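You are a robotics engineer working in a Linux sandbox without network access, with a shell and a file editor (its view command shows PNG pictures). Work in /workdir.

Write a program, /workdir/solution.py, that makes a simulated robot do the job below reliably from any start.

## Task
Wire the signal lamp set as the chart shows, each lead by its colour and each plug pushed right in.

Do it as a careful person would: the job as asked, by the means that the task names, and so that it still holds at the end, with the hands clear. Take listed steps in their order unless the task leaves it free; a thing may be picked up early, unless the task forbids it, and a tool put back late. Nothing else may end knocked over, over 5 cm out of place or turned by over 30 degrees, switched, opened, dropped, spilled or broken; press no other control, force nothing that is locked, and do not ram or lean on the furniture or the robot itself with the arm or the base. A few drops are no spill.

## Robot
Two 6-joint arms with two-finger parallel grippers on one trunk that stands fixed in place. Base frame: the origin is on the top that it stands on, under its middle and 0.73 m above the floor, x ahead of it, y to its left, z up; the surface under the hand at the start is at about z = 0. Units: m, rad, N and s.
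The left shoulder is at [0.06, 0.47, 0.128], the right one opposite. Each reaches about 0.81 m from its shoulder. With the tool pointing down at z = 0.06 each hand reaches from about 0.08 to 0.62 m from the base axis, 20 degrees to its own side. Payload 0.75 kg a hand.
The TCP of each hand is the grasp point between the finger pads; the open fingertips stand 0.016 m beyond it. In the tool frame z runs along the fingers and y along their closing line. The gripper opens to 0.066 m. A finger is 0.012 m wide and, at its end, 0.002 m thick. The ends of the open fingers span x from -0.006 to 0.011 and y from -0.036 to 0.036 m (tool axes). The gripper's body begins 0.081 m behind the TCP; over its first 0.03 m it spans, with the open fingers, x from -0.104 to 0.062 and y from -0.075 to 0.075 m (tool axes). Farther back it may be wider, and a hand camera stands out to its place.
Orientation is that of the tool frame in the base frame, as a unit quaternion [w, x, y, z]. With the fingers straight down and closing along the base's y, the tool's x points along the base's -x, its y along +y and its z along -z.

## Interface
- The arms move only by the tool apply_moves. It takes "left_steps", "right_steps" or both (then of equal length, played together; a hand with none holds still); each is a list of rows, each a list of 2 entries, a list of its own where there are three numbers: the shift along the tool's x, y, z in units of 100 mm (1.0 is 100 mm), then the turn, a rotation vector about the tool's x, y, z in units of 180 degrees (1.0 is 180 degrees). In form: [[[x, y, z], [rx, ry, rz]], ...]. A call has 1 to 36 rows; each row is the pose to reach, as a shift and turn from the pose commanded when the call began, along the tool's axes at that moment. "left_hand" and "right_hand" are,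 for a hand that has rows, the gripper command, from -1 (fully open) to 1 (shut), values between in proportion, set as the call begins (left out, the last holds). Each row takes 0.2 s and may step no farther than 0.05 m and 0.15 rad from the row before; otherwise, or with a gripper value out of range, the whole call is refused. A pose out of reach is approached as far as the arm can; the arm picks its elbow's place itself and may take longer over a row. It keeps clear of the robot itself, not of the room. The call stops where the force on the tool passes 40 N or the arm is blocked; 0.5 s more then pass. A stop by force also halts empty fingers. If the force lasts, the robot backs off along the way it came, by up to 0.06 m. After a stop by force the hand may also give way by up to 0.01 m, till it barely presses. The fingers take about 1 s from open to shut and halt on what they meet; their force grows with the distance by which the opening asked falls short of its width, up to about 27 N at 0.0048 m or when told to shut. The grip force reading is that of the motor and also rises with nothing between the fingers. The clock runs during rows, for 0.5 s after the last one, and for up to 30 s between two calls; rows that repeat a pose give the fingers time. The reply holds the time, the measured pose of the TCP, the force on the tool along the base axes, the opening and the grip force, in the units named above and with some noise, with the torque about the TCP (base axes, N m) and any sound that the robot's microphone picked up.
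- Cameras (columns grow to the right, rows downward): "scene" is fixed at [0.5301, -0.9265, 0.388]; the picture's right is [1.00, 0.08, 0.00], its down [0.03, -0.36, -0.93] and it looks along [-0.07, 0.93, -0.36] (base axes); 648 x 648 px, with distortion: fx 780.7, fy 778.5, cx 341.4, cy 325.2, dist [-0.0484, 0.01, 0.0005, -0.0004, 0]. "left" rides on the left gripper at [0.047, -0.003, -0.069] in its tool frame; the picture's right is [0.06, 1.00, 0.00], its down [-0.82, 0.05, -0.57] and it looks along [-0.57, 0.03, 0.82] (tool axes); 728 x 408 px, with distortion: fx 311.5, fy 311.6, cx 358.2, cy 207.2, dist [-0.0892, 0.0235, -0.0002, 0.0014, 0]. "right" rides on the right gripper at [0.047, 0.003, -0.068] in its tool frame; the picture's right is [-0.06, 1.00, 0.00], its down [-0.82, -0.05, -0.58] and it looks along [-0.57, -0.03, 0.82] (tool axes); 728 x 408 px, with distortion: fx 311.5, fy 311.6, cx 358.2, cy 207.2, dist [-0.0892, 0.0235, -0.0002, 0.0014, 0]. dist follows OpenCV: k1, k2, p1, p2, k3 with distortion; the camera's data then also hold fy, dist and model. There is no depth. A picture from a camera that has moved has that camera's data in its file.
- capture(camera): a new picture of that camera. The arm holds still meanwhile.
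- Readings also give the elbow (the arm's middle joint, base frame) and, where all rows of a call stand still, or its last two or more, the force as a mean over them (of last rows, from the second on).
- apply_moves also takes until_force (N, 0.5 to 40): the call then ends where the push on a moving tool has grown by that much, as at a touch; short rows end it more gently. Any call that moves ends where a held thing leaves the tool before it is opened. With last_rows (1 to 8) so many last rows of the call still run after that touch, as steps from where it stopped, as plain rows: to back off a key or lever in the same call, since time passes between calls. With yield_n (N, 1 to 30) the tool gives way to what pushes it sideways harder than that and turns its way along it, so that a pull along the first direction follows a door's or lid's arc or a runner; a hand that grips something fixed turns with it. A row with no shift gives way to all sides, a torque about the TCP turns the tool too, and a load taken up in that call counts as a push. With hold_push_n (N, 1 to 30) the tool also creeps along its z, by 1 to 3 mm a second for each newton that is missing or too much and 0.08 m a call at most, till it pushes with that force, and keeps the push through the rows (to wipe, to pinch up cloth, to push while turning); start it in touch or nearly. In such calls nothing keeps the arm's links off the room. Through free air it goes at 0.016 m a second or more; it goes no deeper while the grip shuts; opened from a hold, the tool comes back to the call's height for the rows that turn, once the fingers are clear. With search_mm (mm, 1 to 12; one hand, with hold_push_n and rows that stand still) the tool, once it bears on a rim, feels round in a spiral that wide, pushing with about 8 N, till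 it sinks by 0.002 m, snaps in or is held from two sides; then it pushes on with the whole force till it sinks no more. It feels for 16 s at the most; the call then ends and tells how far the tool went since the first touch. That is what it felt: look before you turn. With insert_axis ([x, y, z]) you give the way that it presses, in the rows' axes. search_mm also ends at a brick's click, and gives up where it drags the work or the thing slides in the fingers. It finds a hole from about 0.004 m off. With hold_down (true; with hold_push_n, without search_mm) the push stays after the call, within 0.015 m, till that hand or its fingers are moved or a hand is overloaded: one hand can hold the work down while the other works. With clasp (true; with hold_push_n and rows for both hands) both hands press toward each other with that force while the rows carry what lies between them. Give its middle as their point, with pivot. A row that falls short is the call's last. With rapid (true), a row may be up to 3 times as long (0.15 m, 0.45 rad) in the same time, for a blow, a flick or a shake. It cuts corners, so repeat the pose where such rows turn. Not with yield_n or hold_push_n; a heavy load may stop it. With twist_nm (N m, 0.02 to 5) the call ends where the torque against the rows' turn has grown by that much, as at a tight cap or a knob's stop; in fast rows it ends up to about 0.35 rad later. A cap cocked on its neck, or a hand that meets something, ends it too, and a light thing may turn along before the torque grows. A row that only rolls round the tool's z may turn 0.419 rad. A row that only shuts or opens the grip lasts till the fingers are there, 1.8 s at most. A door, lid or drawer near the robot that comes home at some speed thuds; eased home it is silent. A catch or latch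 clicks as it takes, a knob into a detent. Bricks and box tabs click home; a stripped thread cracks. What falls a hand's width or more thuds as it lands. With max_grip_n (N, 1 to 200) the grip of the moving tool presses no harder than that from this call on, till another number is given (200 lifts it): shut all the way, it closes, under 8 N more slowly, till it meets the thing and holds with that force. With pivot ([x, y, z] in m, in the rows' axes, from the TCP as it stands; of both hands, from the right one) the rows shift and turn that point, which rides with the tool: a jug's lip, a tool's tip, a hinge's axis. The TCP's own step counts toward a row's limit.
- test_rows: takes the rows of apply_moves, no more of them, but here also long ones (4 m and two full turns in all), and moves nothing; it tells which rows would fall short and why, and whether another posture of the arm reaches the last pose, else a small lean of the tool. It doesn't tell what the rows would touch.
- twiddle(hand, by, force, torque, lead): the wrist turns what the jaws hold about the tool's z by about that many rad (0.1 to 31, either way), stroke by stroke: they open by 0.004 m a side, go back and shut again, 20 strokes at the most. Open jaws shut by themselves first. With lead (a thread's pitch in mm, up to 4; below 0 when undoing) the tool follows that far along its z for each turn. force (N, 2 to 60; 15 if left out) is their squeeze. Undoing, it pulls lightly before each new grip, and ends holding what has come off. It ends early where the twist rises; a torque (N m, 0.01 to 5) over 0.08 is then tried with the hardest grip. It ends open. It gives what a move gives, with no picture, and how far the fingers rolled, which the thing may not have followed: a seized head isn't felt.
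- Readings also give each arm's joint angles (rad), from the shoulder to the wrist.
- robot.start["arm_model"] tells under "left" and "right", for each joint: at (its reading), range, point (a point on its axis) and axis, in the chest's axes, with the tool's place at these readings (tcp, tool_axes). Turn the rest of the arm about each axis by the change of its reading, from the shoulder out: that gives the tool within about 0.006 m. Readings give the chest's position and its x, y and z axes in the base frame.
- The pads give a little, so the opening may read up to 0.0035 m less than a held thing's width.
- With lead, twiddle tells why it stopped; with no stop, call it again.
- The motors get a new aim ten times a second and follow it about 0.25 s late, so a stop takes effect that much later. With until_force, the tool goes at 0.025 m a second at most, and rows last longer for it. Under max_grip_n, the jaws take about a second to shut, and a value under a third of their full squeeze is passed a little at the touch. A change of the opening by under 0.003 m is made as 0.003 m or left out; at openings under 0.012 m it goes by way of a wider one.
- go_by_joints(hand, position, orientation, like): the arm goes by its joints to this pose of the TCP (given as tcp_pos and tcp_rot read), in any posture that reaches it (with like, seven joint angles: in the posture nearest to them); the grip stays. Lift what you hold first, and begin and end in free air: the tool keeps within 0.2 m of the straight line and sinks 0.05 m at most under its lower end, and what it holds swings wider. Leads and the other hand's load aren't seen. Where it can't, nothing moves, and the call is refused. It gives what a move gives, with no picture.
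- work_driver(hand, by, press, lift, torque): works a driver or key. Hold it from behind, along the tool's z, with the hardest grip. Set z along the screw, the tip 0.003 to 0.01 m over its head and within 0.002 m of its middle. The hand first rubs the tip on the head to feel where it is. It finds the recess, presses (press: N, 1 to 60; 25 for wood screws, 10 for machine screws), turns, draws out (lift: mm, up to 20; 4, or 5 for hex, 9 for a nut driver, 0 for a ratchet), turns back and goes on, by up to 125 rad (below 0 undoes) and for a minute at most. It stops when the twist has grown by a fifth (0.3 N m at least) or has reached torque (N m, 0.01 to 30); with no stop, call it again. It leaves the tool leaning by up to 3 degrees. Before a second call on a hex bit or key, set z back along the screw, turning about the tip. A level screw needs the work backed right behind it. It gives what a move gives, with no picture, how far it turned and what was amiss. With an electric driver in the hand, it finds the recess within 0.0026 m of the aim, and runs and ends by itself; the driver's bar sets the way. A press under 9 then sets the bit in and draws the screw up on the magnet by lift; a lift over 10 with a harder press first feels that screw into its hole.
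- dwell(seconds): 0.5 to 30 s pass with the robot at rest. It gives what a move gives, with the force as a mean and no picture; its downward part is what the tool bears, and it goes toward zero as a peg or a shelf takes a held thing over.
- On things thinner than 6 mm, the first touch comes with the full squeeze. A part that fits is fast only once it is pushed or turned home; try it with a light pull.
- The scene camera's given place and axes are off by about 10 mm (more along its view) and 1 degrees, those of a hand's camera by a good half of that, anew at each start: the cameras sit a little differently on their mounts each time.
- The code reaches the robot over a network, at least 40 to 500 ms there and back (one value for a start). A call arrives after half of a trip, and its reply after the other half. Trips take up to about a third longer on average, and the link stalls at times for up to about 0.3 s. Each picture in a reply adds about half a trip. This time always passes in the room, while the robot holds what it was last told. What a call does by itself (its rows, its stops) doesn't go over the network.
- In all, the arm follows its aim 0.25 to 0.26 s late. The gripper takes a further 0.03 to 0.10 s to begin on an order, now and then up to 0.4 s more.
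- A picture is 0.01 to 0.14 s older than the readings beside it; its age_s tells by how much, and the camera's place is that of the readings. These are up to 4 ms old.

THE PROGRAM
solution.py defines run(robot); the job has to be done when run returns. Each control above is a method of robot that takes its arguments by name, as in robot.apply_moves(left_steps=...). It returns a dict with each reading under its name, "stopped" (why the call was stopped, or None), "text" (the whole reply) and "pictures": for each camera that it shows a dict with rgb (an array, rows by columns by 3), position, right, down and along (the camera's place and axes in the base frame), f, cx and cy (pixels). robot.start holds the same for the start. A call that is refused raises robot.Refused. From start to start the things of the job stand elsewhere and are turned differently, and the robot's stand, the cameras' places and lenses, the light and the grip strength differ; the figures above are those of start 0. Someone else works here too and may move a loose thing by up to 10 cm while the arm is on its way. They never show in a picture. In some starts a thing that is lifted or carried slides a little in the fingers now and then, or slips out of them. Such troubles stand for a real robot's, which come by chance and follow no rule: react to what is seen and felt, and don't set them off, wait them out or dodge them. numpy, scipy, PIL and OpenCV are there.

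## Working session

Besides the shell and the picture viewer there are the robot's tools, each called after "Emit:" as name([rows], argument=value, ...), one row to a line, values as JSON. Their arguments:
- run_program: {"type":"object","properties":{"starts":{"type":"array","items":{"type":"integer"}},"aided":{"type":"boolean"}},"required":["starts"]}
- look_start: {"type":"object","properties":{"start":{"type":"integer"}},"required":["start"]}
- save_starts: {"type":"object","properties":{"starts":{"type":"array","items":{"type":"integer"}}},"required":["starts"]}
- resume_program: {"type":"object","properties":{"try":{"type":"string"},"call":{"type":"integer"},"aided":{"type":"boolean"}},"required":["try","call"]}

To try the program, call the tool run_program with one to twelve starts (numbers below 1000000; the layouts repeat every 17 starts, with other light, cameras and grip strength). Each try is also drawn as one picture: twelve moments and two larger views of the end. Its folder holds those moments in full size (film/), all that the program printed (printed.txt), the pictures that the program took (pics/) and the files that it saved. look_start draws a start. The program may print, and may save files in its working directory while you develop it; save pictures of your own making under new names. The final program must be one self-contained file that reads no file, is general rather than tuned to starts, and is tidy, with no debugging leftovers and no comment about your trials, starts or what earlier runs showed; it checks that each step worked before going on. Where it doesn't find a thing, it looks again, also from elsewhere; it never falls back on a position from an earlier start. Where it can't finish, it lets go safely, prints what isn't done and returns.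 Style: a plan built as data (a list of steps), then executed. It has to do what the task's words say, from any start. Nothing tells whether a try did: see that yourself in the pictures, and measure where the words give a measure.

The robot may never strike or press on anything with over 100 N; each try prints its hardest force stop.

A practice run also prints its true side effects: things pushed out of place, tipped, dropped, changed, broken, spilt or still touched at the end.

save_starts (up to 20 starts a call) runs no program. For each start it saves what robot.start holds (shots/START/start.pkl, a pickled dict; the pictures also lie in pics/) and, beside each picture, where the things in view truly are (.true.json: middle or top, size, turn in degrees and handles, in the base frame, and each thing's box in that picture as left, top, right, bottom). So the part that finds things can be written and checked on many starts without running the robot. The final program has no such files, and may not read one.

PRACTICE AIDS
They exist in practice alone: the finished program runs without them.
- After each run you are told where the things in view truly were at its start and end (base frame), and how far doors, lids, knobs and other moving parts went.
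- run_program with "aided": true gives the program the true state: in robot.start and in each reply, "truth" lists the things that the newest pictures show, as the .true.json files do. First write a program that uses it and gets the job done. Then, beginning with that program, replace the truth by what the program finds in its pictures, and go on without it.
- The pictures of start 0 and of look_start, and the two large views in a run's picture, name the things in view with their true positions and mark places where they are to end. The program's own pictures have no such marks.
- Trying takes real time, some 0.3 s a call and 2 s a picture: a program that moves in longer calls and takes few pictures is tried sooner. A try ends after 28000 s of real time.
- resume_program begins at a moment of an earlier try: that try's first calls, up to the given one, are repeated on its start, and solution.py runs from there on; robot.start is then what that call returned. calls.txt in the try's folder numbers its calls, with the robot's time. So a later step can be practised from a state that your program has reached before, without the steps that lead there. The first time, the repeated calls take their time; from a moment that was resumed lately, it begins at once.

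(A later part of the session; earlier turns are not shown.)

View /workdir/v/a.png

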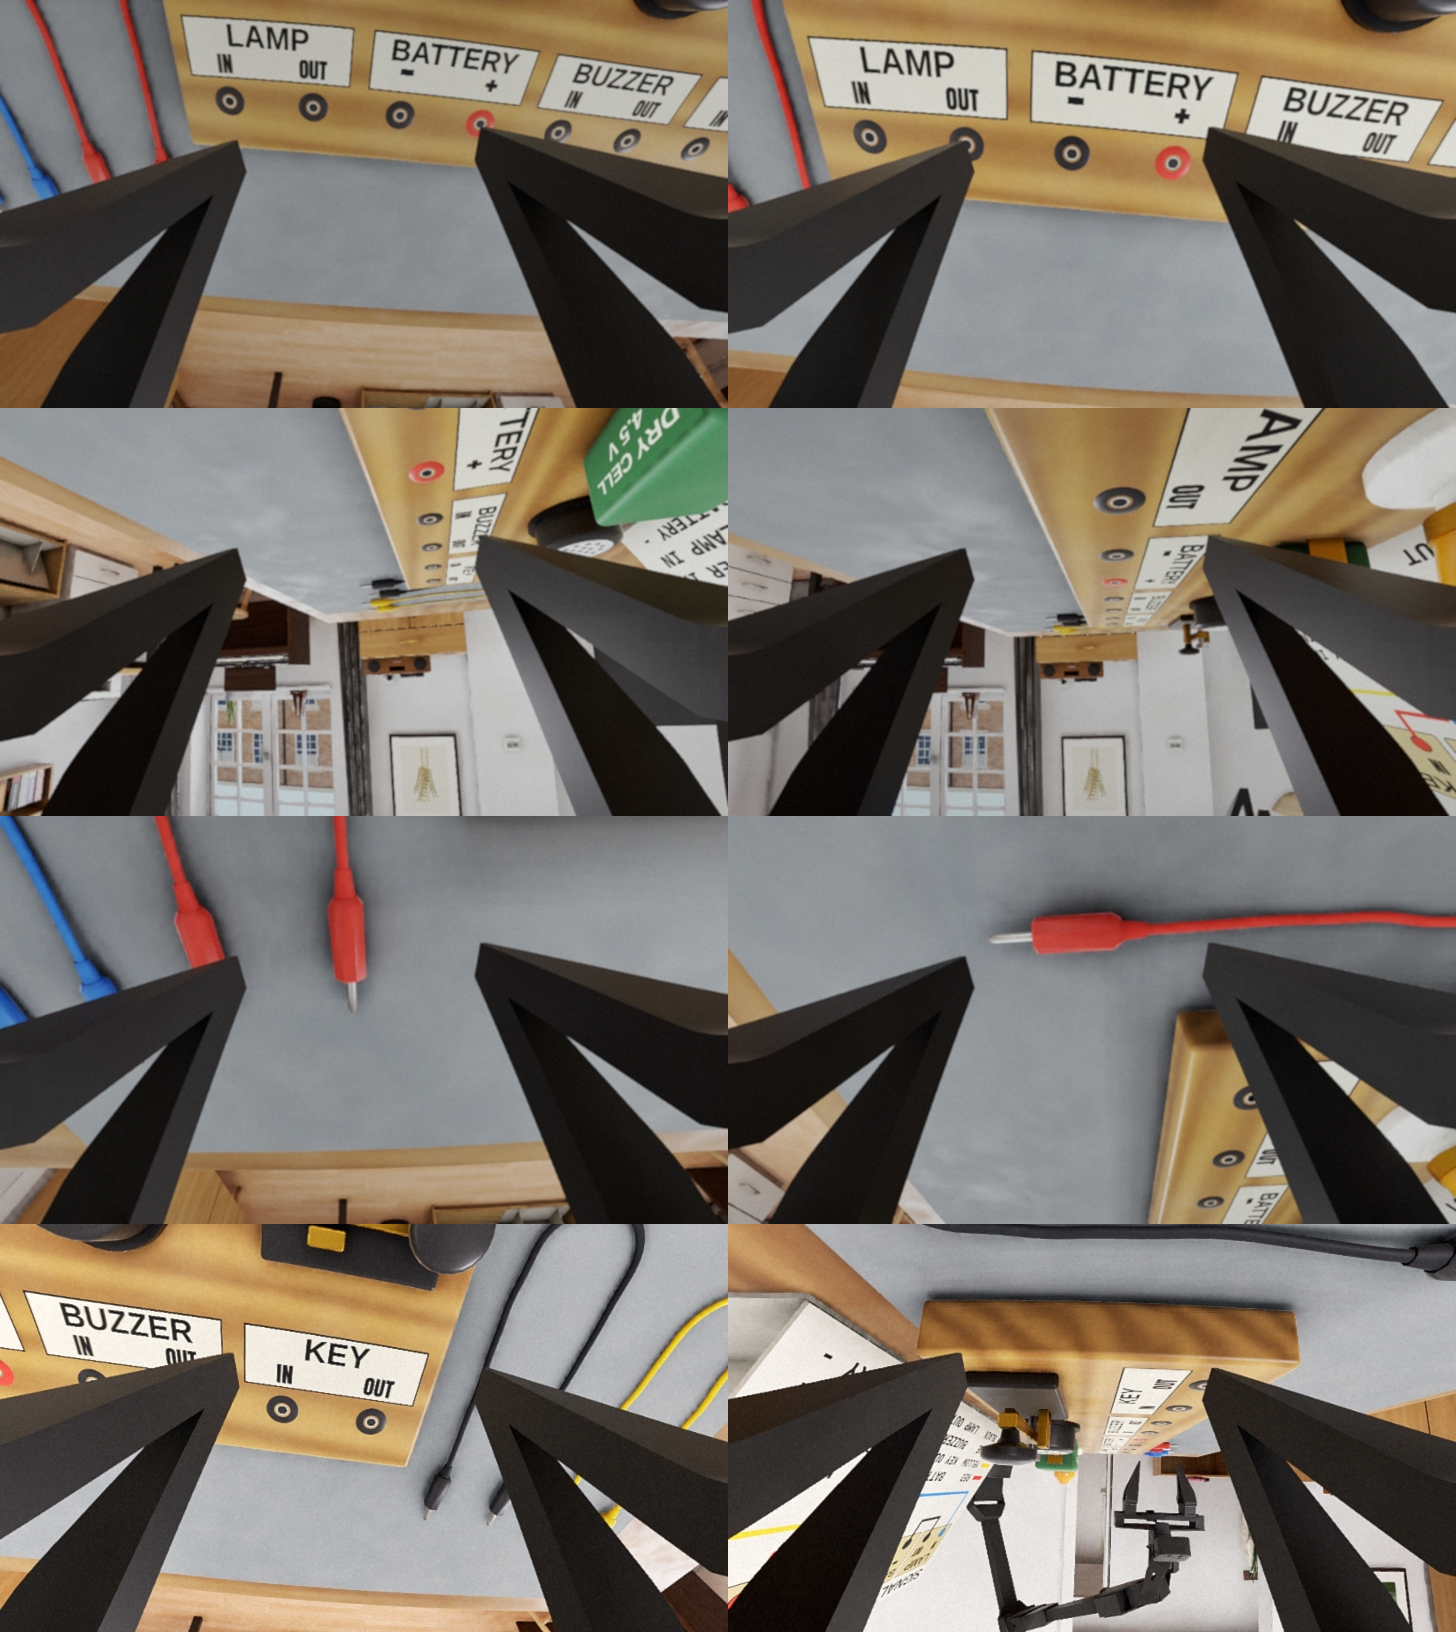

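View /workdir/v/b.png

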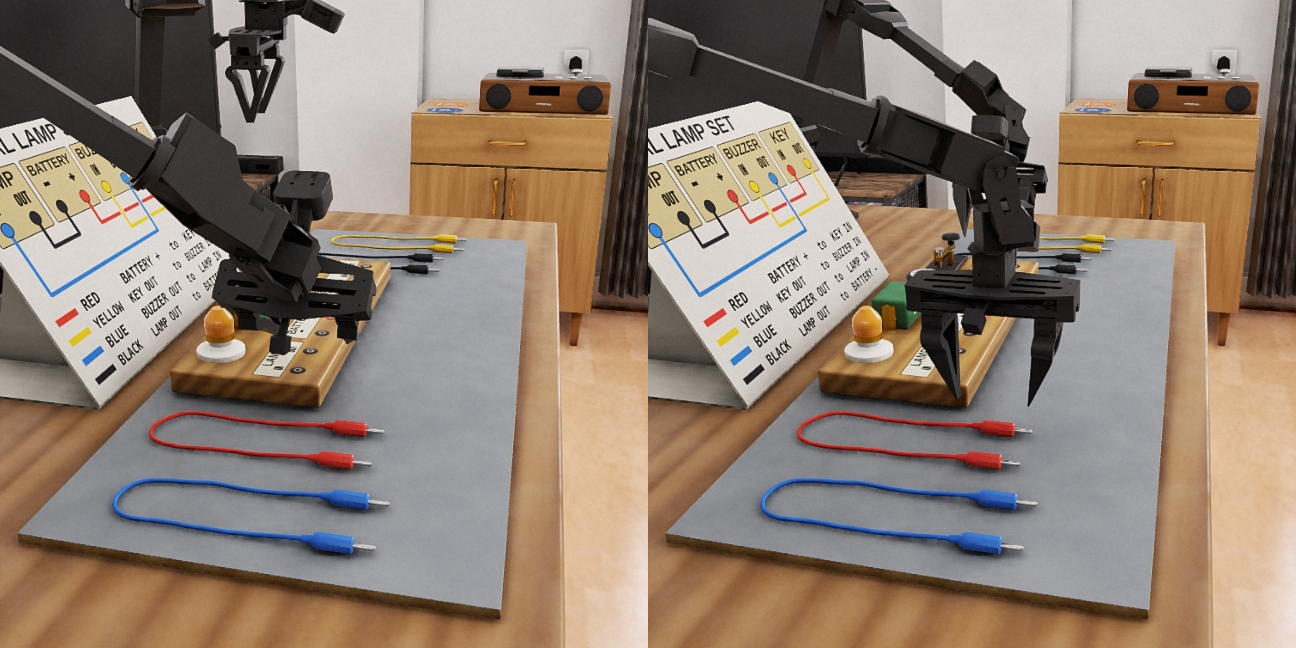

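```bash
cd /workdir; cat > ba.py <<'E'
import pickle,cv2,numpy as np
from scipy.optimize import least_squares
from scipy.spatial.transform import Rotation as Rot
L=pickle.load(open('runs/002_start0/log.pkl','rb'))
P=[p for r in L for c,p in r['pictures'].items() if c!='scene']
s=pickle.load(open('shots/0/start.pkl','rb'))
P+= [s['pictures']['right'],s['pictures']['left']]
a=np.radians(81.4);U=np.array([np.cos(a),np.sin(a),0]);V=np.array([np.sin(a),-np.cos(a),0]);C=np.array([.403,-.046,0])
def proj(p,X,d=np.zeros(6)):
    R=np.array([p['right'],p['down'],p['along']])@Rot.from_rotvec(d[3:]).as_matrix().T
    x=(X-p['position']-d[:3])@R.T
    K=np.array([[p['f'],0,p['cx']],[0,p['fy'],p['cy']],[0,0,1]])
    return cv2.projectPoints(x.reshape(-1,1,3),np.zeros(3),np.zeros(3),K,p['dist'])[0].reshape(-1,2)
out=[]
for i in [0,1,6,8,9]:
    p=P[i]
    uu,vv=np.meshgrid(np.arange(-.24,.24,.0004),np.arange(-.02,.11,.0004))
    X=C+uu[...,None]*U+vv[...,None]*V+[0,0,.035]
    m=proj(p,X.reshape(-1,3)).reshape(*uu.shape,2).astype('f4')
    out.append(cv2.remap(p['rgb'][:,:,::-1],m,None,cv2.INTER_LINEAR))
cv2.imwrite('v/a.png',np.vstack(out))
b=[cv2.resize(P[5]['rgb'][80:150,240:440,::-1],None,fx=6,fy=6,interpolation=cv2.INTER_CUBIC),cv2.resize(np.rot90(P[4]['rgb'][10:210,315:385,::-1]),None,fx=6,fy=6,interpolation=cv2.INTER_CUBIC),cv2.resize(P[1]['rgb'][120:190,300:500,::-1],None,fx=6,fy=6,interpolation=cv2.INTER_CUBIC)]
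cv2.imwrite('v/b.png',np.vstack(b))
E
python3 ba.py
```

```text
(no output)
```

View /workdir/v/a.png

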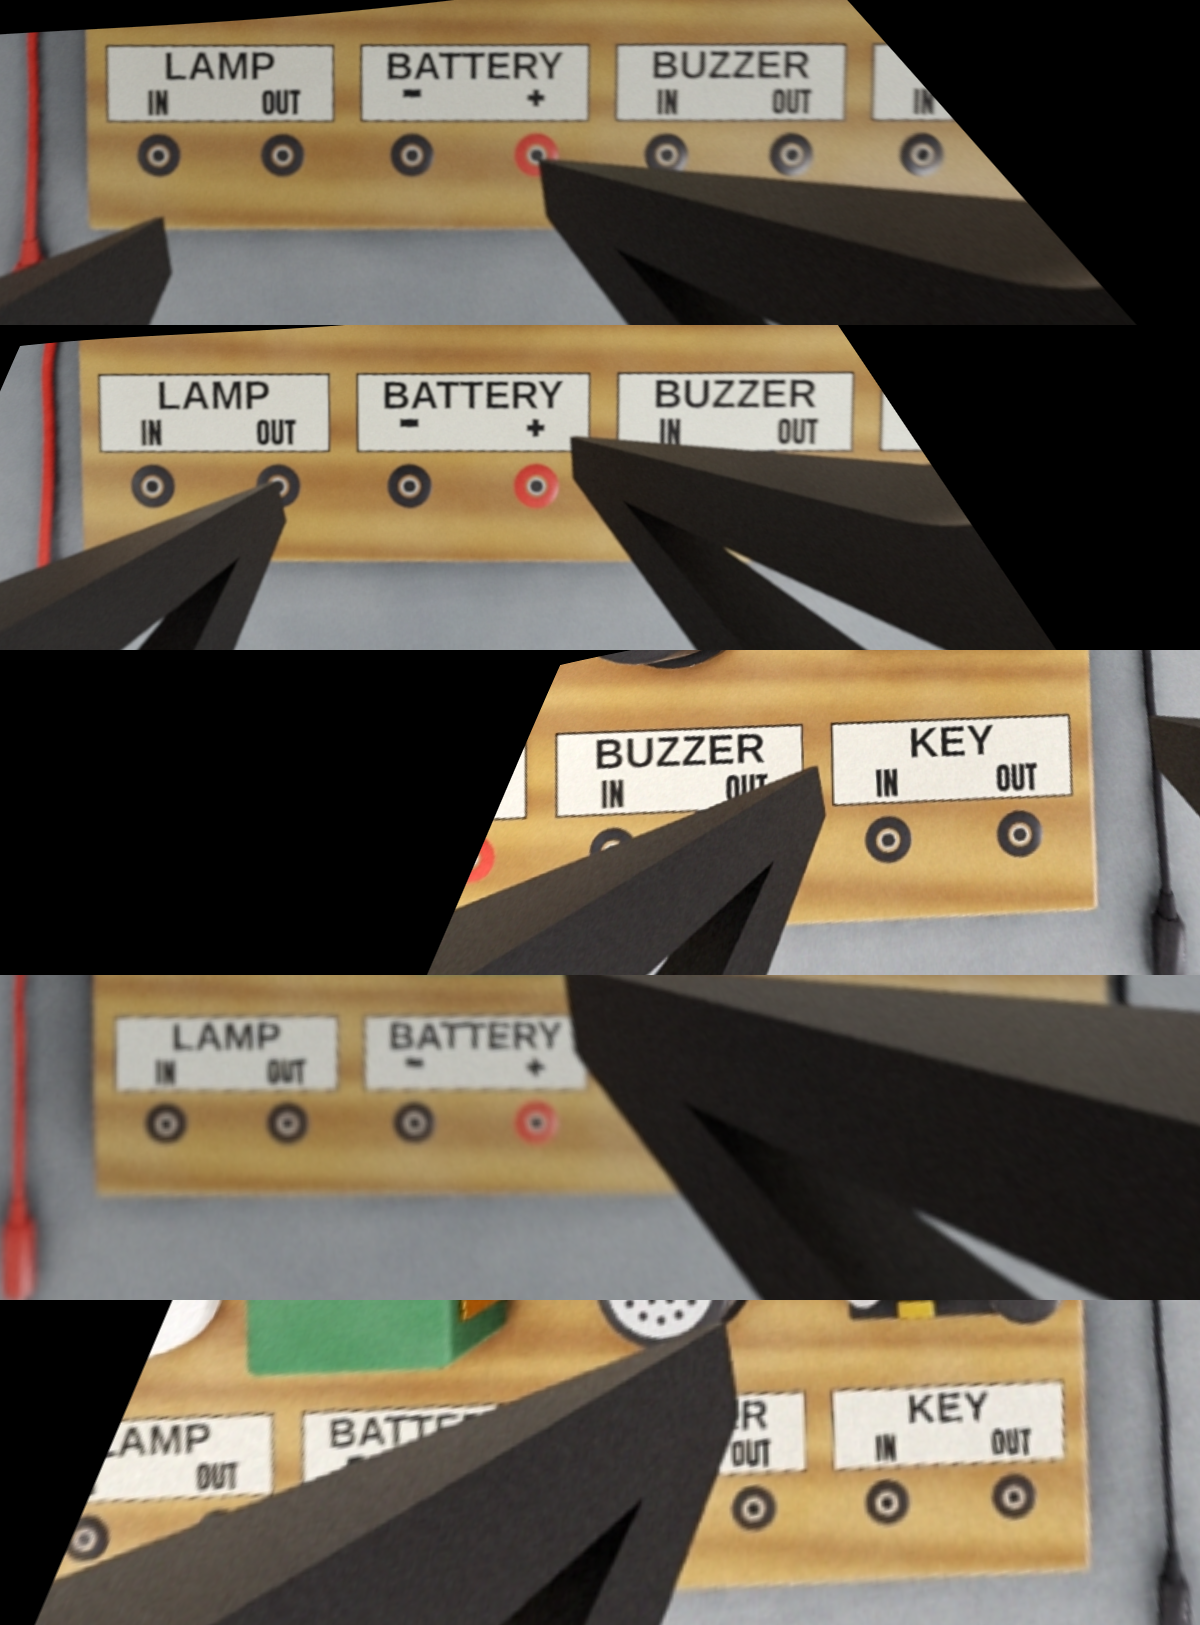

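View /workdir/v/b.png

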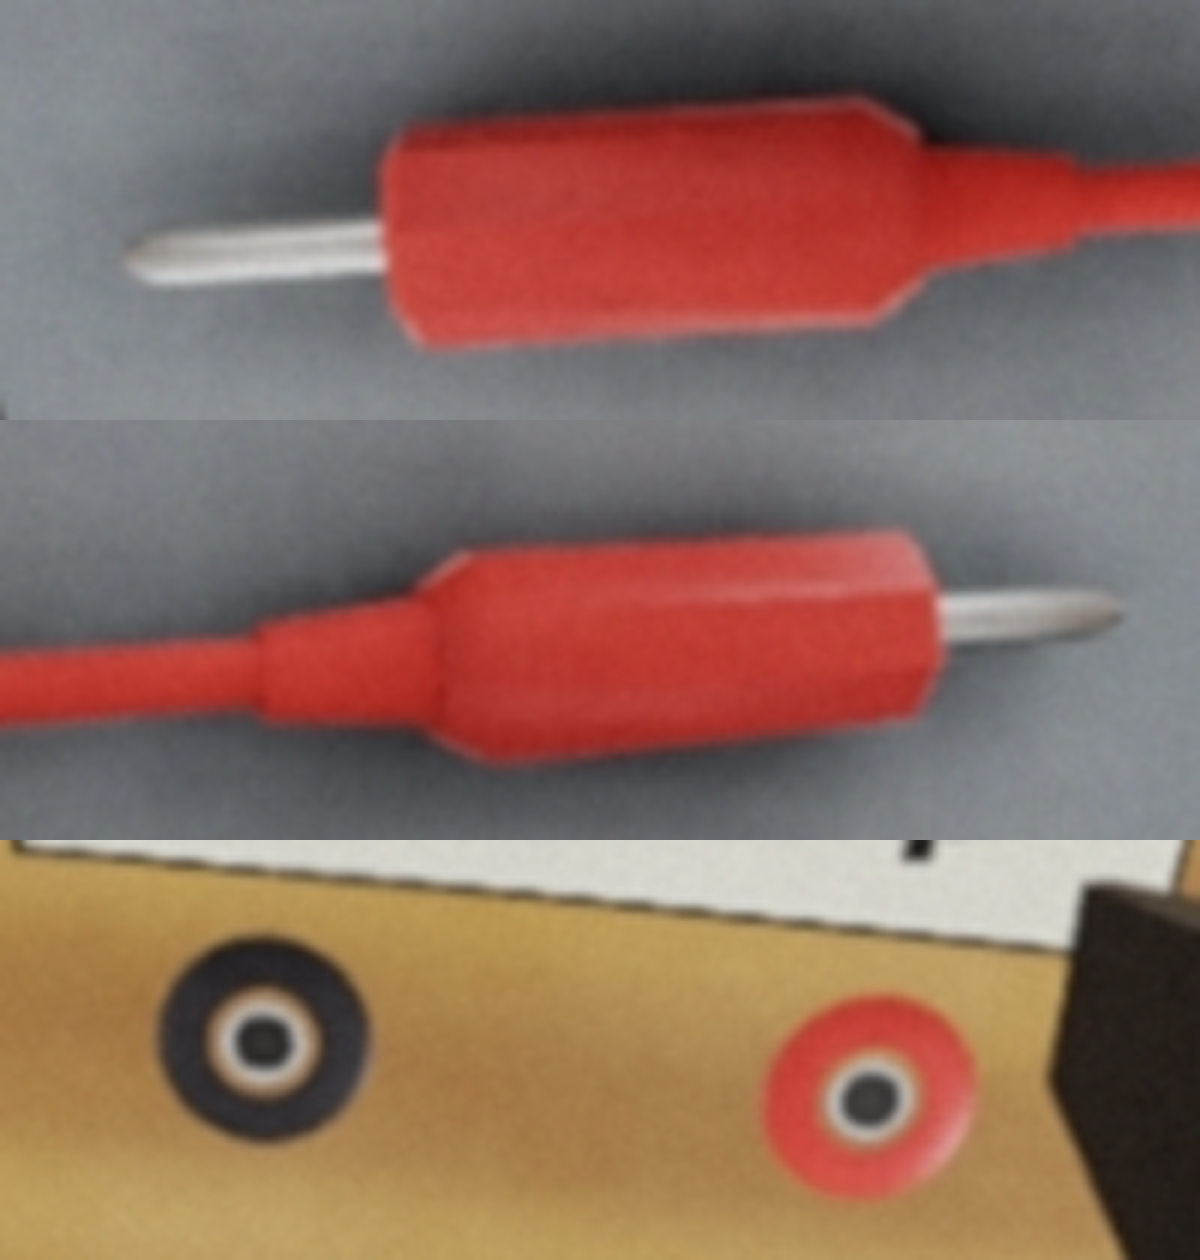

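```bash
cd /workdir; python3 -c "
import cv2,numpy as np,json
ims=[cv2.imread(f'shots/{i}/pics/000_{h}.png') for i in (1,3,7,16) for h in ('right','left')]
cv2.imwrite('v/a.png',np.vstack([np.hstack(ims[i:i+2]) for i in range(0,8,2)]))
import pickle
from scipy.spatial.transform import Rotation as Rot
np.set_printoptions(precision=4,suppress=True,linewidth=200)
for i in range(6):
    s=pickle.load(open(f'shots/{i}/start.pkl','rb'))
    for h in ('left','right'):
        q=s[h+'_tcp_rot'];R=Rot.from_quat([*q[1:],q[0]]).as_matrix();p=s['pictures'][h]
        print(i,h,R.T@(p['position']-s[h+'_tcp_pos']),R.T@p['right'],R.T@p['along'],p['f'],p['fy'],p['cx'],p['cy'],p['dist'])
"
```

```text
0 left [ 0.0466 -0.0028 -0.0702] [0.0606 0.9982 0.0009] [-0.575   0.0341  0.8175] 311.5 311.6 358.2 207.2 [-0.0892  0.0235 -0.0002  0.0014  0.    ]
0 right [ 0.0459  0.0015 -0.0669] [-0.0603  0.9982 -0.0002] [-0.5759 -0.0347  0.8168] 311.5 311.6 358.2 207.2 [-0.0892  0.0235 -0.0002  0.0014  0.    ]
1 left [ 0.0467 -0.0026 -0.0699] [ 0.0591  0.9982 -0.0006] [-0.5756  0.0346  0.817 ] 311.5 311.6 358.2 207.2 [-0.0892  0.0235 -0.0002  0.0014  0.    ]
1 right [ 0.0461  0.0017 -0.0669] [-0.06    0.9982 -0.0025] [-0.5754 -0.0325  0.8172] 311.5 311.6 358.2 207.2 [-0.0892  0.0235 -0.0002  0.0014  0.    ]
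2 left [ 0.0469 -0.0024 -0.0702] [0.0589 0.9983 0.0009] [-0.5755  0.0332  0.8172] 311.5 311.6 358.2 207.2 [-0.0892  0.0235 -0.0002  0.0014  0.    ]
2 right [ 0.0458  0.0019 -0.0669] [-0.0608  0.9981  0.0012] [-0.5745 -0.0361  0.8177] 311.5 311.6 358.2 207.2 [-0.0892  0.0235 -0.0002  0.0014  0.    ]
3 left [ 0.0468 -0.0026 -0.0701] [ 0.0602  0.9981 -0.0014] [-0.5734  0.0357  0.8185] 311.5 311.6 358.2 207.2 [-0.0892  0.0235 -0.0002  0.0014  0.    ]
3 right [ 0.046   0.0018 -0.067 ] [-0.0593  0.9983  0.0002] [-0.5723 -0.0342  0.8194] 311.5 311.6 358.2 207.2 [-0.0892  0.0235 -0.0002  0.0014  0.    ]
4 left [ 0.0468 -0.0026 -0.0702] [0.0595 0.9983 0.0025] [-0.5745  0.0322  0.8178] 311.5 311.6 358.2 207.2 [-0.0892  0.0235 -0.0002  0.0014  0.    ]
4 right [ 0.0463  0.0014 -0.0671] [-0.061   0.9982  0.0008] [-0.5756 -0.0358  0.817 ] 311.5 311.6 358.2 207.2 [-0.0892  0.0235 -0.0002  0.0014  0.    ]
5 left [ 0.0466 -0.0027 -0.0702] [ 0.059   0.9982 -0.0005] [-0.574   0.0343  0.8181] 311.5 311.6 358.2 207.2 [-0.0892  0.0235 -0.0002  0.0014  0.    ]
5 right [ 0.0458  0.0018 -0.0668] [-0.0597  0.9982  0.0009] [-0.5748 -0.0351  0.8175] 311.5 311.6 358.2 207.2 [-0.0892  0.0235 -0.0002  0.0014  0.    ]
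```

View /workdir/v/a.png

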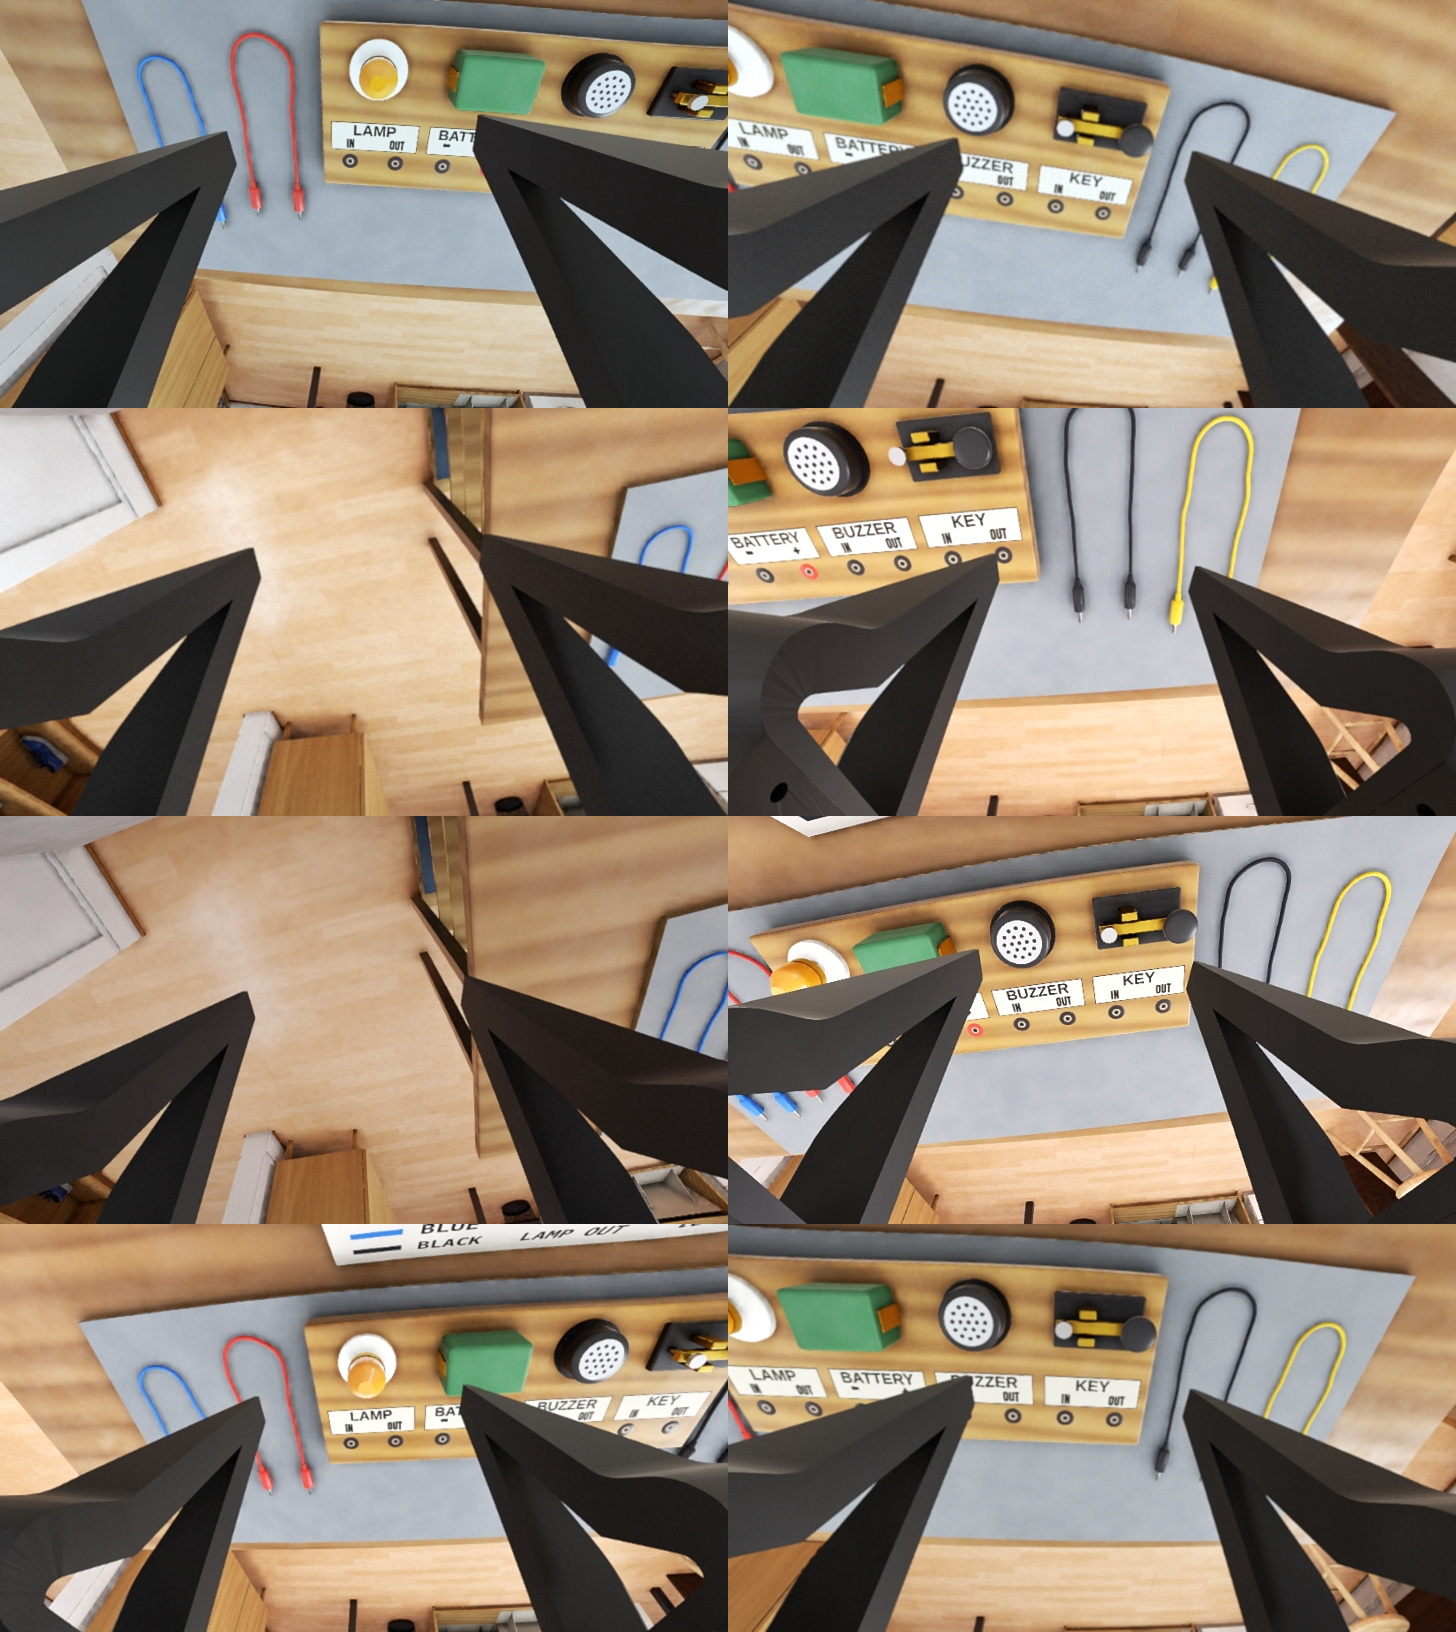

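```bash
cd /workdir
python3 -c "
import cv2,numpy as np
o=[]
for i,h,x,y in [(0,'left',234,131),(1,'right',227,131),(7,'right',247,175),(3,'left',268,150)]:
    im=cv2.imread(f'shots/{i}/pics/000_{h}.png')
    im=(255*(im/255.)**.55).astype('u1')
    o.append(cv2.resize(im[y-30:y+70,x-60:x+310],None,fx=3.5,fy=3.5,interpolation=cv2.INTER_CUBIC))
cv2.imwrite('v/a.png',np.vstack(o))
"
```

```text
(no output)
```

View /workdir/v/a.png

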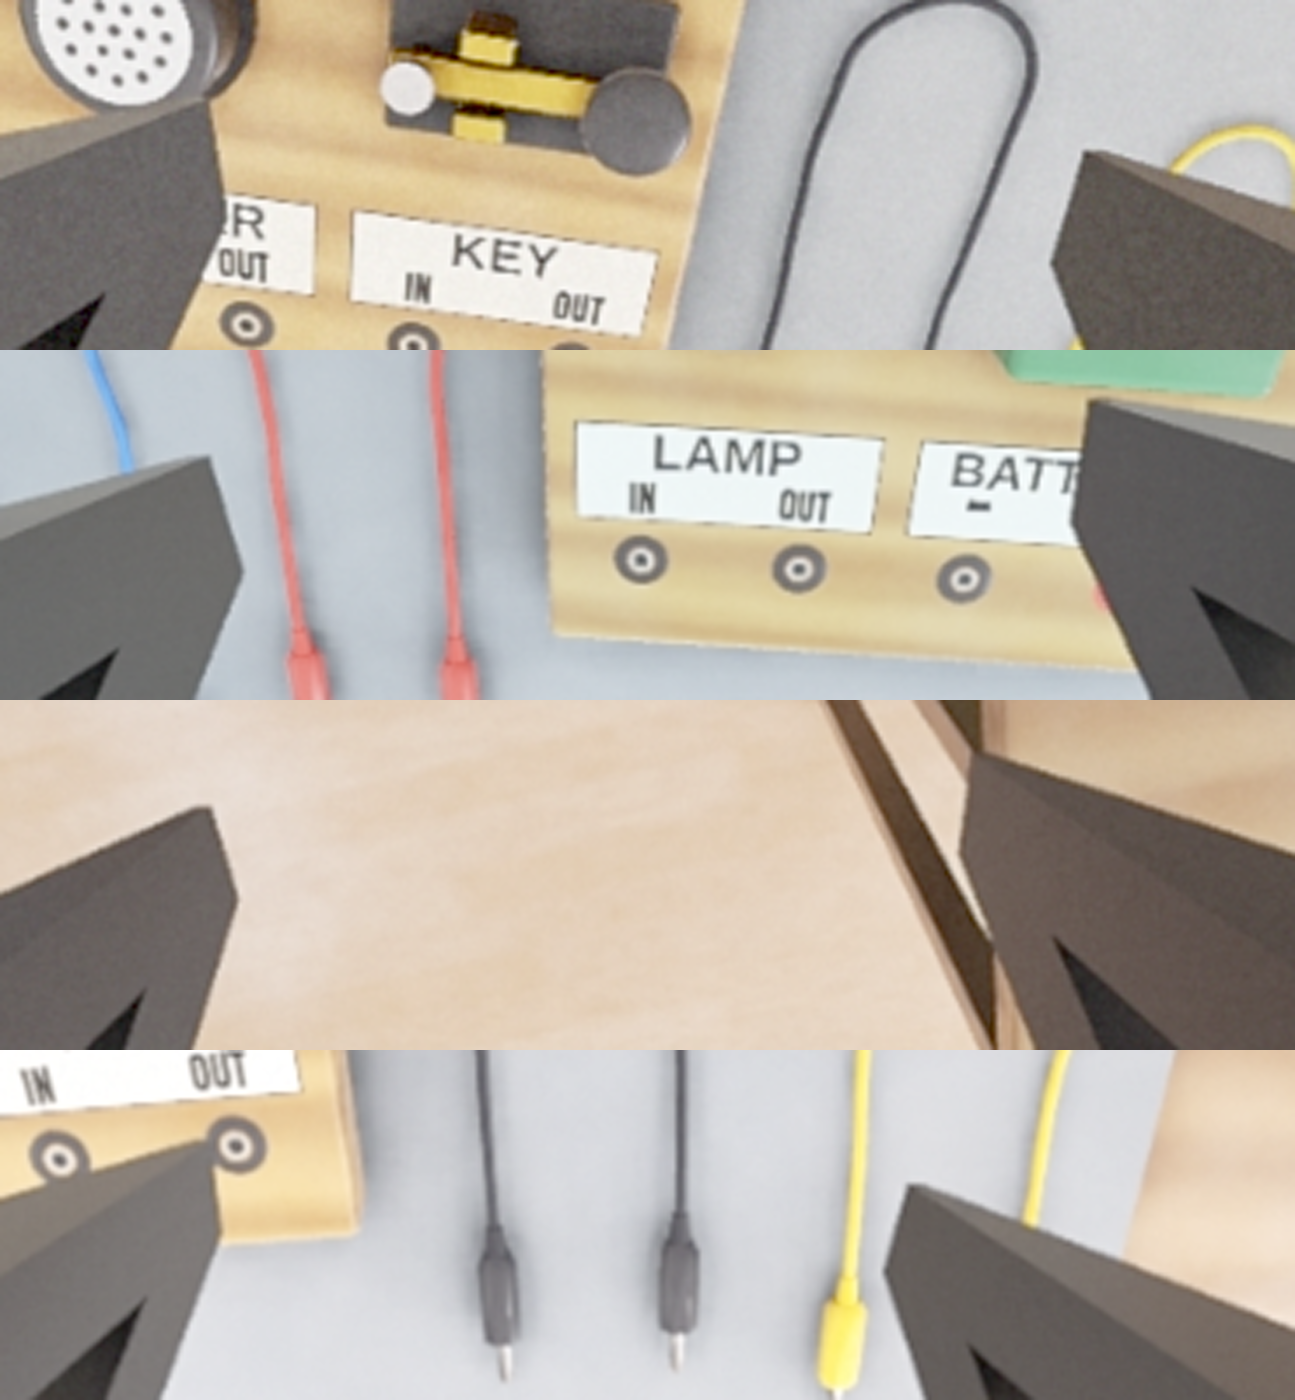

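```bash
cd /workdir; mkdir -p src; cat > src/a_base.py <<'E'
import cv2
import numpy as np
from scipy import ndimage
from scipy.optimize import least_squares
from scipy.spatial.transform import Rotation

UP = np.array([0.0, 0.0, 1.0])


# ---------------------------------------------------------------- geometry

def unit(v):
    v = np.asarray(v, float)
    return v / np.maximum(np.linalg.norm(v, axis=-1, keepdims=True), 1e-12)


def turn(rotvec):
    return cv2.Rodrigues(np.array(rotvec, float))[0]


def turn_of(matrix):
    return Rotation.from_matrix(matrix[:3, :3]).as_rotvec()


def pose(place=(0, 0, 0), axes=None):
    frame = np.eye(4)
    frame[:3, 3] = place
    if axes is not None:
        frame[:3, :3] = axes
    return frame


def inverse(frame):
    return pose(-frame[:3, :3].T @ frame[:3, 3], frame[:3, :3].T)


def carry(frame, points):
    return np.asarray(points, float) @ frame[:3, :3].T + frame[:3, 3]


def nudge(change, about=(0, 0, 0)):
    """The motion that turns by change[3:] about a point and shifts by change[:3]."""
    axes = turn(change[3:])
    return pose(np.add(about, change[:3]) - axes @ about, axes)


def aim(heading, tilt, roll=0.0):
    """Tool axes: fingers tilted from straight down toward a heading, camera below (degrees)."""
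    heading, tilt, roll = np.radians([heading, tilt, roll])
    return turn([0, 0, heading]) @ turn([0, np.pi - tilt, 0]) @ turn([0, 0, roll])


def put(point, place, axes):
    """The tool pose with these axes that has a point of the tool at a place."""
    return pose(np.asarray(place) - axes @ point, axes)


def heading_of(v):
    return np.degrees(np.arctan2(v[1], v[0]))


def angle_between(a, b):
    return np.degrees(np.arccos(np.clip(unit(a) @ unit(b), -1, 1)))


def wrap(degrees):
    return (degrees + 180) % 360 - 180


# -------------------------------------------------------------- kinematics

class Linkage:
    """An arm's joints: swing, upper arm's rise, elbow, forearm roll, wrist bend, tool roll."""

    LOW = np.radians([-170, 10, 14, -172, -100, -172])
    HIGH = np.radians([170, 170, 160, 172, 123, 172])

    def __init__(self, model, chest):
        points = np.array(model["point"])
        self.shoulder = points[1] + chest
        self.upper = np.linalg.norm(points[3] - points[1])
        self.fore = np.linalg.norm(points[5] - points[3])
        self.hand = np.linalg.norm(np.array(model["tcp"]) - points[5])

    def links(self, q):
        """Elbow, wrist and tool pose at these joint angles."""
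        axes = turn([0, 0, q[0]]) @ turn([0, -q[1], 0])
        elbow = self.shoulder + self.upper * axes[:, 0]
        axes = axes @ turn([0, q[2], 0])
        wrist = elbow + self.fore * axes[:, 0]
        axes = axes @ turn([q[3], 0, 0]) @ turn([0, q[4], 0]) @ turn([q[5], 0, 0])
        tool = pose(wrist + self.hand * axes[:, 0], axes @ turn([0, np.pi / 2, 0]))
        return elbow, wrist, tool

    def tool(self, q):
        return self.links(q)[2]

    def joints(self, tool):
        """Joint angles for a tool pose; the elbow comes out straight where it is too far."""
        reach = tool[:3, 3] - self.hand * tool[:3, 2] - self.shoulder
        span = np.linalg.norm(reach)
        cosine = (span ** 2 - self.upper ** 2 - self.fore ** 2) / (2 * self.upper * self.fore)
        elbow = np.arccos(np.clip(cosine, -1, 1))
        rise = np.arcsin(reach[2] / span) + np.arctan2(
            self.fore * np.sin(elbow), self.upper + self.fore * np.cos(elbow))
        swing = np.arctan2(reach[1], reach[0])
        forearm = turn([0, 0, swing]) @ turn([0, elbow - rise, 0])
        w = forearm.T @ tool[:3, :3] @ turn([0, -np.pi / 2, 0])
        return np.array([swing, rise, elbow, np.arctan2(w[1, 0], -w[2, 0]),
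                         np.arccos(np.clip(w[0, 0], -1, 1)), np.arctan2(w[0, 1], w[0, 2])])

    def slack(self, tool):
        """Degrees left to the nearest joint limit; negative where the pose is out of reach."""
        q = self.joints(tool)
        return np.degrees(min(np.min(q - self.LOW), np.min(self.HIGH - q)))


# ---------------------------------------------------------------- pictures

def camera_pose(picture):
    axes = np.column_stack([picture["right"], picture["down"], picture["along"]])
    return pose(picture["position"], Rotation.from_matrix(axes).as_matrix())


class View:
    """A picture with its lens, and the camera's pose in the frame that is worked in."""

    def __init__(self, picture, frame=None):
        self.rgb = np.asarray(picture["rgb"], np.float32)
        self.focal = np.array([picture["f"], picture.get("fy", picture["f"])])
        self.centre = np.array([picture["cx"], picture["cy"]])
        self.dist = np.array(picture.get("dist", np.zeros(5)), float)
        self.frame = camera_pose(picture) if frame is None else frame
        self.clear = np.ones(self.rgb.shape[:2], np.float32)

    def project(self, points, frame=None):
        p = carry(inverse(self.frame if frame is None else frame), points)
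        depth = np.maximum(p[..., 2], 1e-4)
        x, y = p[..., 0] / depth, p[..., 1] / depth
        r2 = np.minimum(x * x + y * y, 3.0)
        k1, k2, p1, p2, k3 = self.dist
        radial = 1 + r2 * (k1 + r2 * (k2 + r2 * k3))
        xc, yc = np.clip(x, -2, 2), np.clip(y, -2, 2)
        bent = np.stack([x * radial + 2 * p1 * xc * yc + p2 * (r2 + 2 * xc * xc),
                         y * radial + 2 * p2 * xc * yc + p1 * (r2 + 2 * yc * yc)], -1)
        return bent * self.focal + self.centre

    def rays(self, pixels):
        flat = (np.asarray(pixels, float).reshape(-1, 1, 2) - self.centre) / self.focal
        xy = cv2.undistortPoints(flat, np.eye(3), self.dist).reshape(-1, 2)
        return unit(np.column_stack([xy, np.ones(len(xy))])) @ self.frame[:3, :3].T

    def on_plane(self, pixels, point, normal=UP):
        rays, eye = self.rays(pixels), self.frame[:3, 3]
        return eye + rays * (np.dot(point - eye, normal) / (rays @ normal))[:, None]


def sample(image, pixels):
    """Values of an image at pixels (any shape, x and y last); zero outside it."""
    flat = np.clip(pixels, -9, 9999).reshape(-1, 2).astype(np.float32)
    padded = np.zeros((-(-len(flat) // 1024) * 1024, 2), np.float32)
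    padded[:len(flat)] = flat
    values = cv2.remap(image, padded.reshape(-1, 1024, 2), None, cv2.INTER_LINEAR)
    return values.reshape(len(padded), -1)[:len(flat)].reshape(pixels.shape[:-1] + image.shape[2:])


def blur(image, sigma):
    return cv2.GaussianBlur(image, (0, 0), sigma)


def ramp(value, low, high):
    return np.clip((value - low) / (high - low), 0, 1).astype(np.float32)


def fit_outline(field, clear, outline, start, spread, reaches, contrast):
    """Moves a model till its outline lies on the edges where a field falls off.

    outline(parameters) gives pixels on the outline and their outward normals. Returns the
    parameters and, for each point, whether it is in view and whether it lies on an edge.
    """
    start, spread = np.array(start, float), np.array(spread, float)
    now = start.copy()
    for reach in reaches:
        points, normals = outline(now)
        offsets = np.arange(-reach - 1.5, reach + 1.6, 0.5)
        probes = points[:, None] + offsets[:, None] * normals[:, None]
        values = field(probes)
        free = sample(clear, probes) > 0.99
        fall = (values[:, :-4] - values[:, 4:]) * (free[:, :-4] & free[:, 4:])
        offsets = offsets[2:-2]
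        peaks = (fall[:, 1:-1] >= fall[:, :-2]) & (fall[:, 1:-1] >= fall[:, 2:])
        appeal = np.minimum(fall[:, 1:-1], 3 * contrast) * np.exp(-0.7 * (offsets[1:-1] / reach) ** 2)
        best = np.argmax(appeal * peaks, axis=1) + 1
        rows = np.arange(len(points))
        before, peak, after = fall[rows, best - 1], fall[rows, best], fall[rows, best + 1]
        fine = np.clip((after - before) / np.maximum(2 * peak - before - after, 1e-6), -1, 1) / 4
        edges = points + (offsets[best] + fine)[:, None] * normals
        trust = ramp(peak, 0.4 * contrast, contrast) * peaks[rows, best - 1]
        slopes = np.column_stack([
            np.sum((outline(now + step)[0] - points) * normals, 1) / 0.01
            for step in np.diag(spread * 0.01)])
        gaps = np.sum((edges - points) * normals, 1)
        change = np.zeros(len(now))
        for _ in range(4):
            weight = trust / (1 + ((gaps - slopes @ change) / (0.3 * reach)) ** 2)
            change = np.linalg.solve(slopes.T @ (slopes * weight[:, None]) + np.eye(len(now)),
                                     slopes.T @ (weight * gaps) + (start - now) / spread)
        now = now + change * spread
    on_edge = (trust > 0.5) & (np.abs(gaps - slopes @ change) < 1.2)
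    return now, free.all(axis=1), on_edge


def sideways(first, second):
    """Unit normals on the left of the picture's steps from first to second."""
    step = unit(second - first)
    return np.stack([step[..., 1], -step[..., 0]], -1)

E
cat > src/x_arm0.py <<'E'
import pickle
LOG=[]
class Arm:
    def __init__(self, robot, side):
        self.robot,self.side=robot,side
        s=robot.start
        self.linkage=Linkage(s['arm_model'][side],np.array(s['chest position']))
        self.note(s); self.cmd=self.read.copy()
        self.given=inverse(self.read)@camera_pose(s['pictures'][side])
    def note(self,r):
        w,x,y,z=r[self.side+'_tcp_rot']
        self.read=pose(r[self.side+'_tcp_pos'],Rotation.from_quat([x,y,z,w]).as_matrix())
        self.width=r[self.side+'_grip_width']; self.force=np.array(r[self.side+'_ft_force']); self.last=r
    def play(self,poses,grip=None,**kw):
        if grip is not None: kw[self.side+'_hand']=float(np.clip(1-2*grip/0.066,-1,1))
        for i in range(0,len(poses),36):
            part=poses[i:i+36]
            rel=[inverse(self.cmd)@p for p in part]
            rows=[[(r[:3,3]*10).tolist(),(turn_of(r)/np.pi).tolist()] for r in rel]
            r=self.robot.apply_moves(**{self.side+'_steps':rows},**kw)
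            self.note(r); self.cmd=part[-1].copy()
            if r['stopped']:
                print('STOP',r['stopped']); self.cmd=self.read.copy(); break
        return r
    def go(self,T,step=0.03,rot=0.13,**kw):
        L=self.linkage;q0,q1=L.joints(self.cmd),L.joints(T)
        if L.slack(T)<0: print('UNREACHABLE',np.degrees(q1).round())
        a=self.cmd
        small=np.linalg.norm(turn_of(inverse(a)@T))<0.7 and abs(q0-q1).max()<2
        n=1
        while True:
            P=[a]+[pose(a[:3,3]+(T[:3,3]-a[:3,3])*k/n,a[:3,:3]@turn(turn_of(inverse(a)@T)*k/n) if small else L.tool(q0+(q1-q0)*k/n)[:3,:3]) for k in range(1,n+1)]
            if all(np.linalg.norm(y[:3,3]-x[:3,3])<=step and np.linalg.norm(turn_of(inverse(x)@y))<=rot for x,y in zip(P,P[1:])): break
            n+=1
        return self.play(P[1:],**kw)
    def grip(self,w,**kw): return self.play([self.cmd]*1,grip=w,**kw)
    def look(self,tag,cam=None):
        r=self.robot.capture(camera=cam or self.side); p=r['pictures'][cam or self.side]
        d=dict(p); d['rgb']=cv2.imencode('.png',p['rgb'])[1]
        LOG.append(dict(tag=tag,cam=cam or self.side,pic=d,read=self.read,cmd=self.cmd,width=self.width,force=self.force,q=self.last[self.side+'_joint angles'],truth=r.get('truth'),given=self.given))
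        return p
def setframe(robot):
    S=[x for x in robot.start['truth'] if x['name']=='signal lamp set'][0]
    return pose([*S['centre'][:2],0],turn([0,0,np.radians(S['yaw']-90)])),S['yaw']-90
E
cat > src/x_exp1.py <<'E'
def run(robot):
    F,yaw=setframe(robot)
    A={s:Arm(robot,s) for s in('left','right')}
    for s,g in(('left',1),('right',-1)):
        A[s].go(pose([0.38,g*0.42,0.25],aim(0,0)))
    for s,g in(('left',1),('right',-1)):
        a=A[s]
        a.go(F@pose([0.17,g*0.24,0.08],aim(-g*90,5)))
        a.look('fing')
        for w in(0.04,0.012):
            a.grip(w); a.look('fing')
        a.grip(0.066)
        for v,u,z,h,t in[(.06,.2,.22,0,0),(.06,.14,.15,20,0),(.07,.14,.14,90,15),(.05,.17,.09,45,30),(.05,.12,.09,20,30),(.05,.07,.09,70,30),(.05,.025,.09,50,30),(.05,.025,.075,50,30),(.05,.025,.09,50,30),(.05,.1,.12,90,50),(.0,.24,.17,130,-10),(.08,.2,.2,-40,-10)]:
            T=F@pose([v,g*u,z],aim(-g*h,t))
            if a.linkage.slack(T)<0: print('skip',s,v,u,z); continue
            a.go(T); a.look('set')
        a.go(pose([0.38,g*0.42,0.25],aim(0,0)))
    pickle.dump(LOG,open('log.pkl','wb'))
E
cat src/a_base.py src/x_arm0.py src/x_exp1.py > solution.py
cat > dev.py <<'E'
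import glob,pickle,sys,json
for f in sorted(glob.glob('/workdir/src/[a-w]_*.py')): exec(open(f).read())
np.set_printoptions(precision=4,suppress=True,linewidth=200)
def load(d):
    if isinstance(d,int): d=glob.glob(f'/workdir/runs/{d:03d}_*')[0]
    L=[]
    for f in sorted(glob.glob(d+'/log*.pkl')): L+=pickle.load(open(f,'rb'))
    for e in L: e['pic']['rgb']=cv2.imdecode(e['pic']['rgb'],1)
    return L
def sheet(ims,name='v/a.png',cols=2,scale=1):
    ims=[np.ascontiguousarray(i).astype('u1') for i in ims]
    h=max(i.shape[0] for i in ims);w=max(i.shape[1] for i in ims)
    ims=[cv2.copyMakeBorder(i,0,h-i.shape[0],0,w-i.shape[1],0) for i in ims]
    while len(ims)%cols: ims.append(ims[0]*0)
    o=np.vstack([np.hstack(ims[i:i+cols]) for i in range(0,len(ims),cols)])
    if scale!=1:o=cv2.resize(o,None,fx=scale,fy=scale,interpolation=cv2.INTER_AREA if scale<1 else cv2.INTER_CUBIC)
    cv2.imwrite('/workdir/'+name,o[:,:,::-1])
E
python3 -c "
from dev import *
s=pickle.load(open('shots/3/start.pkl','rb'))
for h in('left','right'):
    L=Linkage(s['arm_model'][h],np.array(s['chest position']))
    w,x,y,z=s[h+'_tcp_rot'];T=pose(s[h+'_tcp_pos'],Rotation.from_quat([x,y,z,w]).as_matrix())
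    q=L.joints(T);print(np.degrees(q),np.degrees(s[h+'_joint angles']),abs(L.tool(q)-T).max(),L.upper,L.fore,L.hand)
print(aim(0,0),aim(0,30))
"
```

```text
[-29.6493  73.1801  71.4656  -0.0665  92.9939 -29.4228] [29.6792  5.5004  0.     82.6778  0.     92.9911 29.5073] 2.220446049250313e-16 0.30591337009029207 0.29994887897773514 0.19975019399239644
[-36.1188  76.2418  67.8074  -0.0919  99.9257 -35.7897] [-36.0963   2.5783   0.      78.8963  -0.1719  99.9811 -35.9245] 5.551115123125783e-16 0.30587484368610635 0.30000648326327883 0.19977121914830476
[[-1.  0.  0.]
 [ 0.  1.  0.]
 [-0.  0. -1.]] [[-0.866  0.     0.5  ]
 [ 0.     1.     0.   ]
 [-0.5    0.    -0.866]]
```

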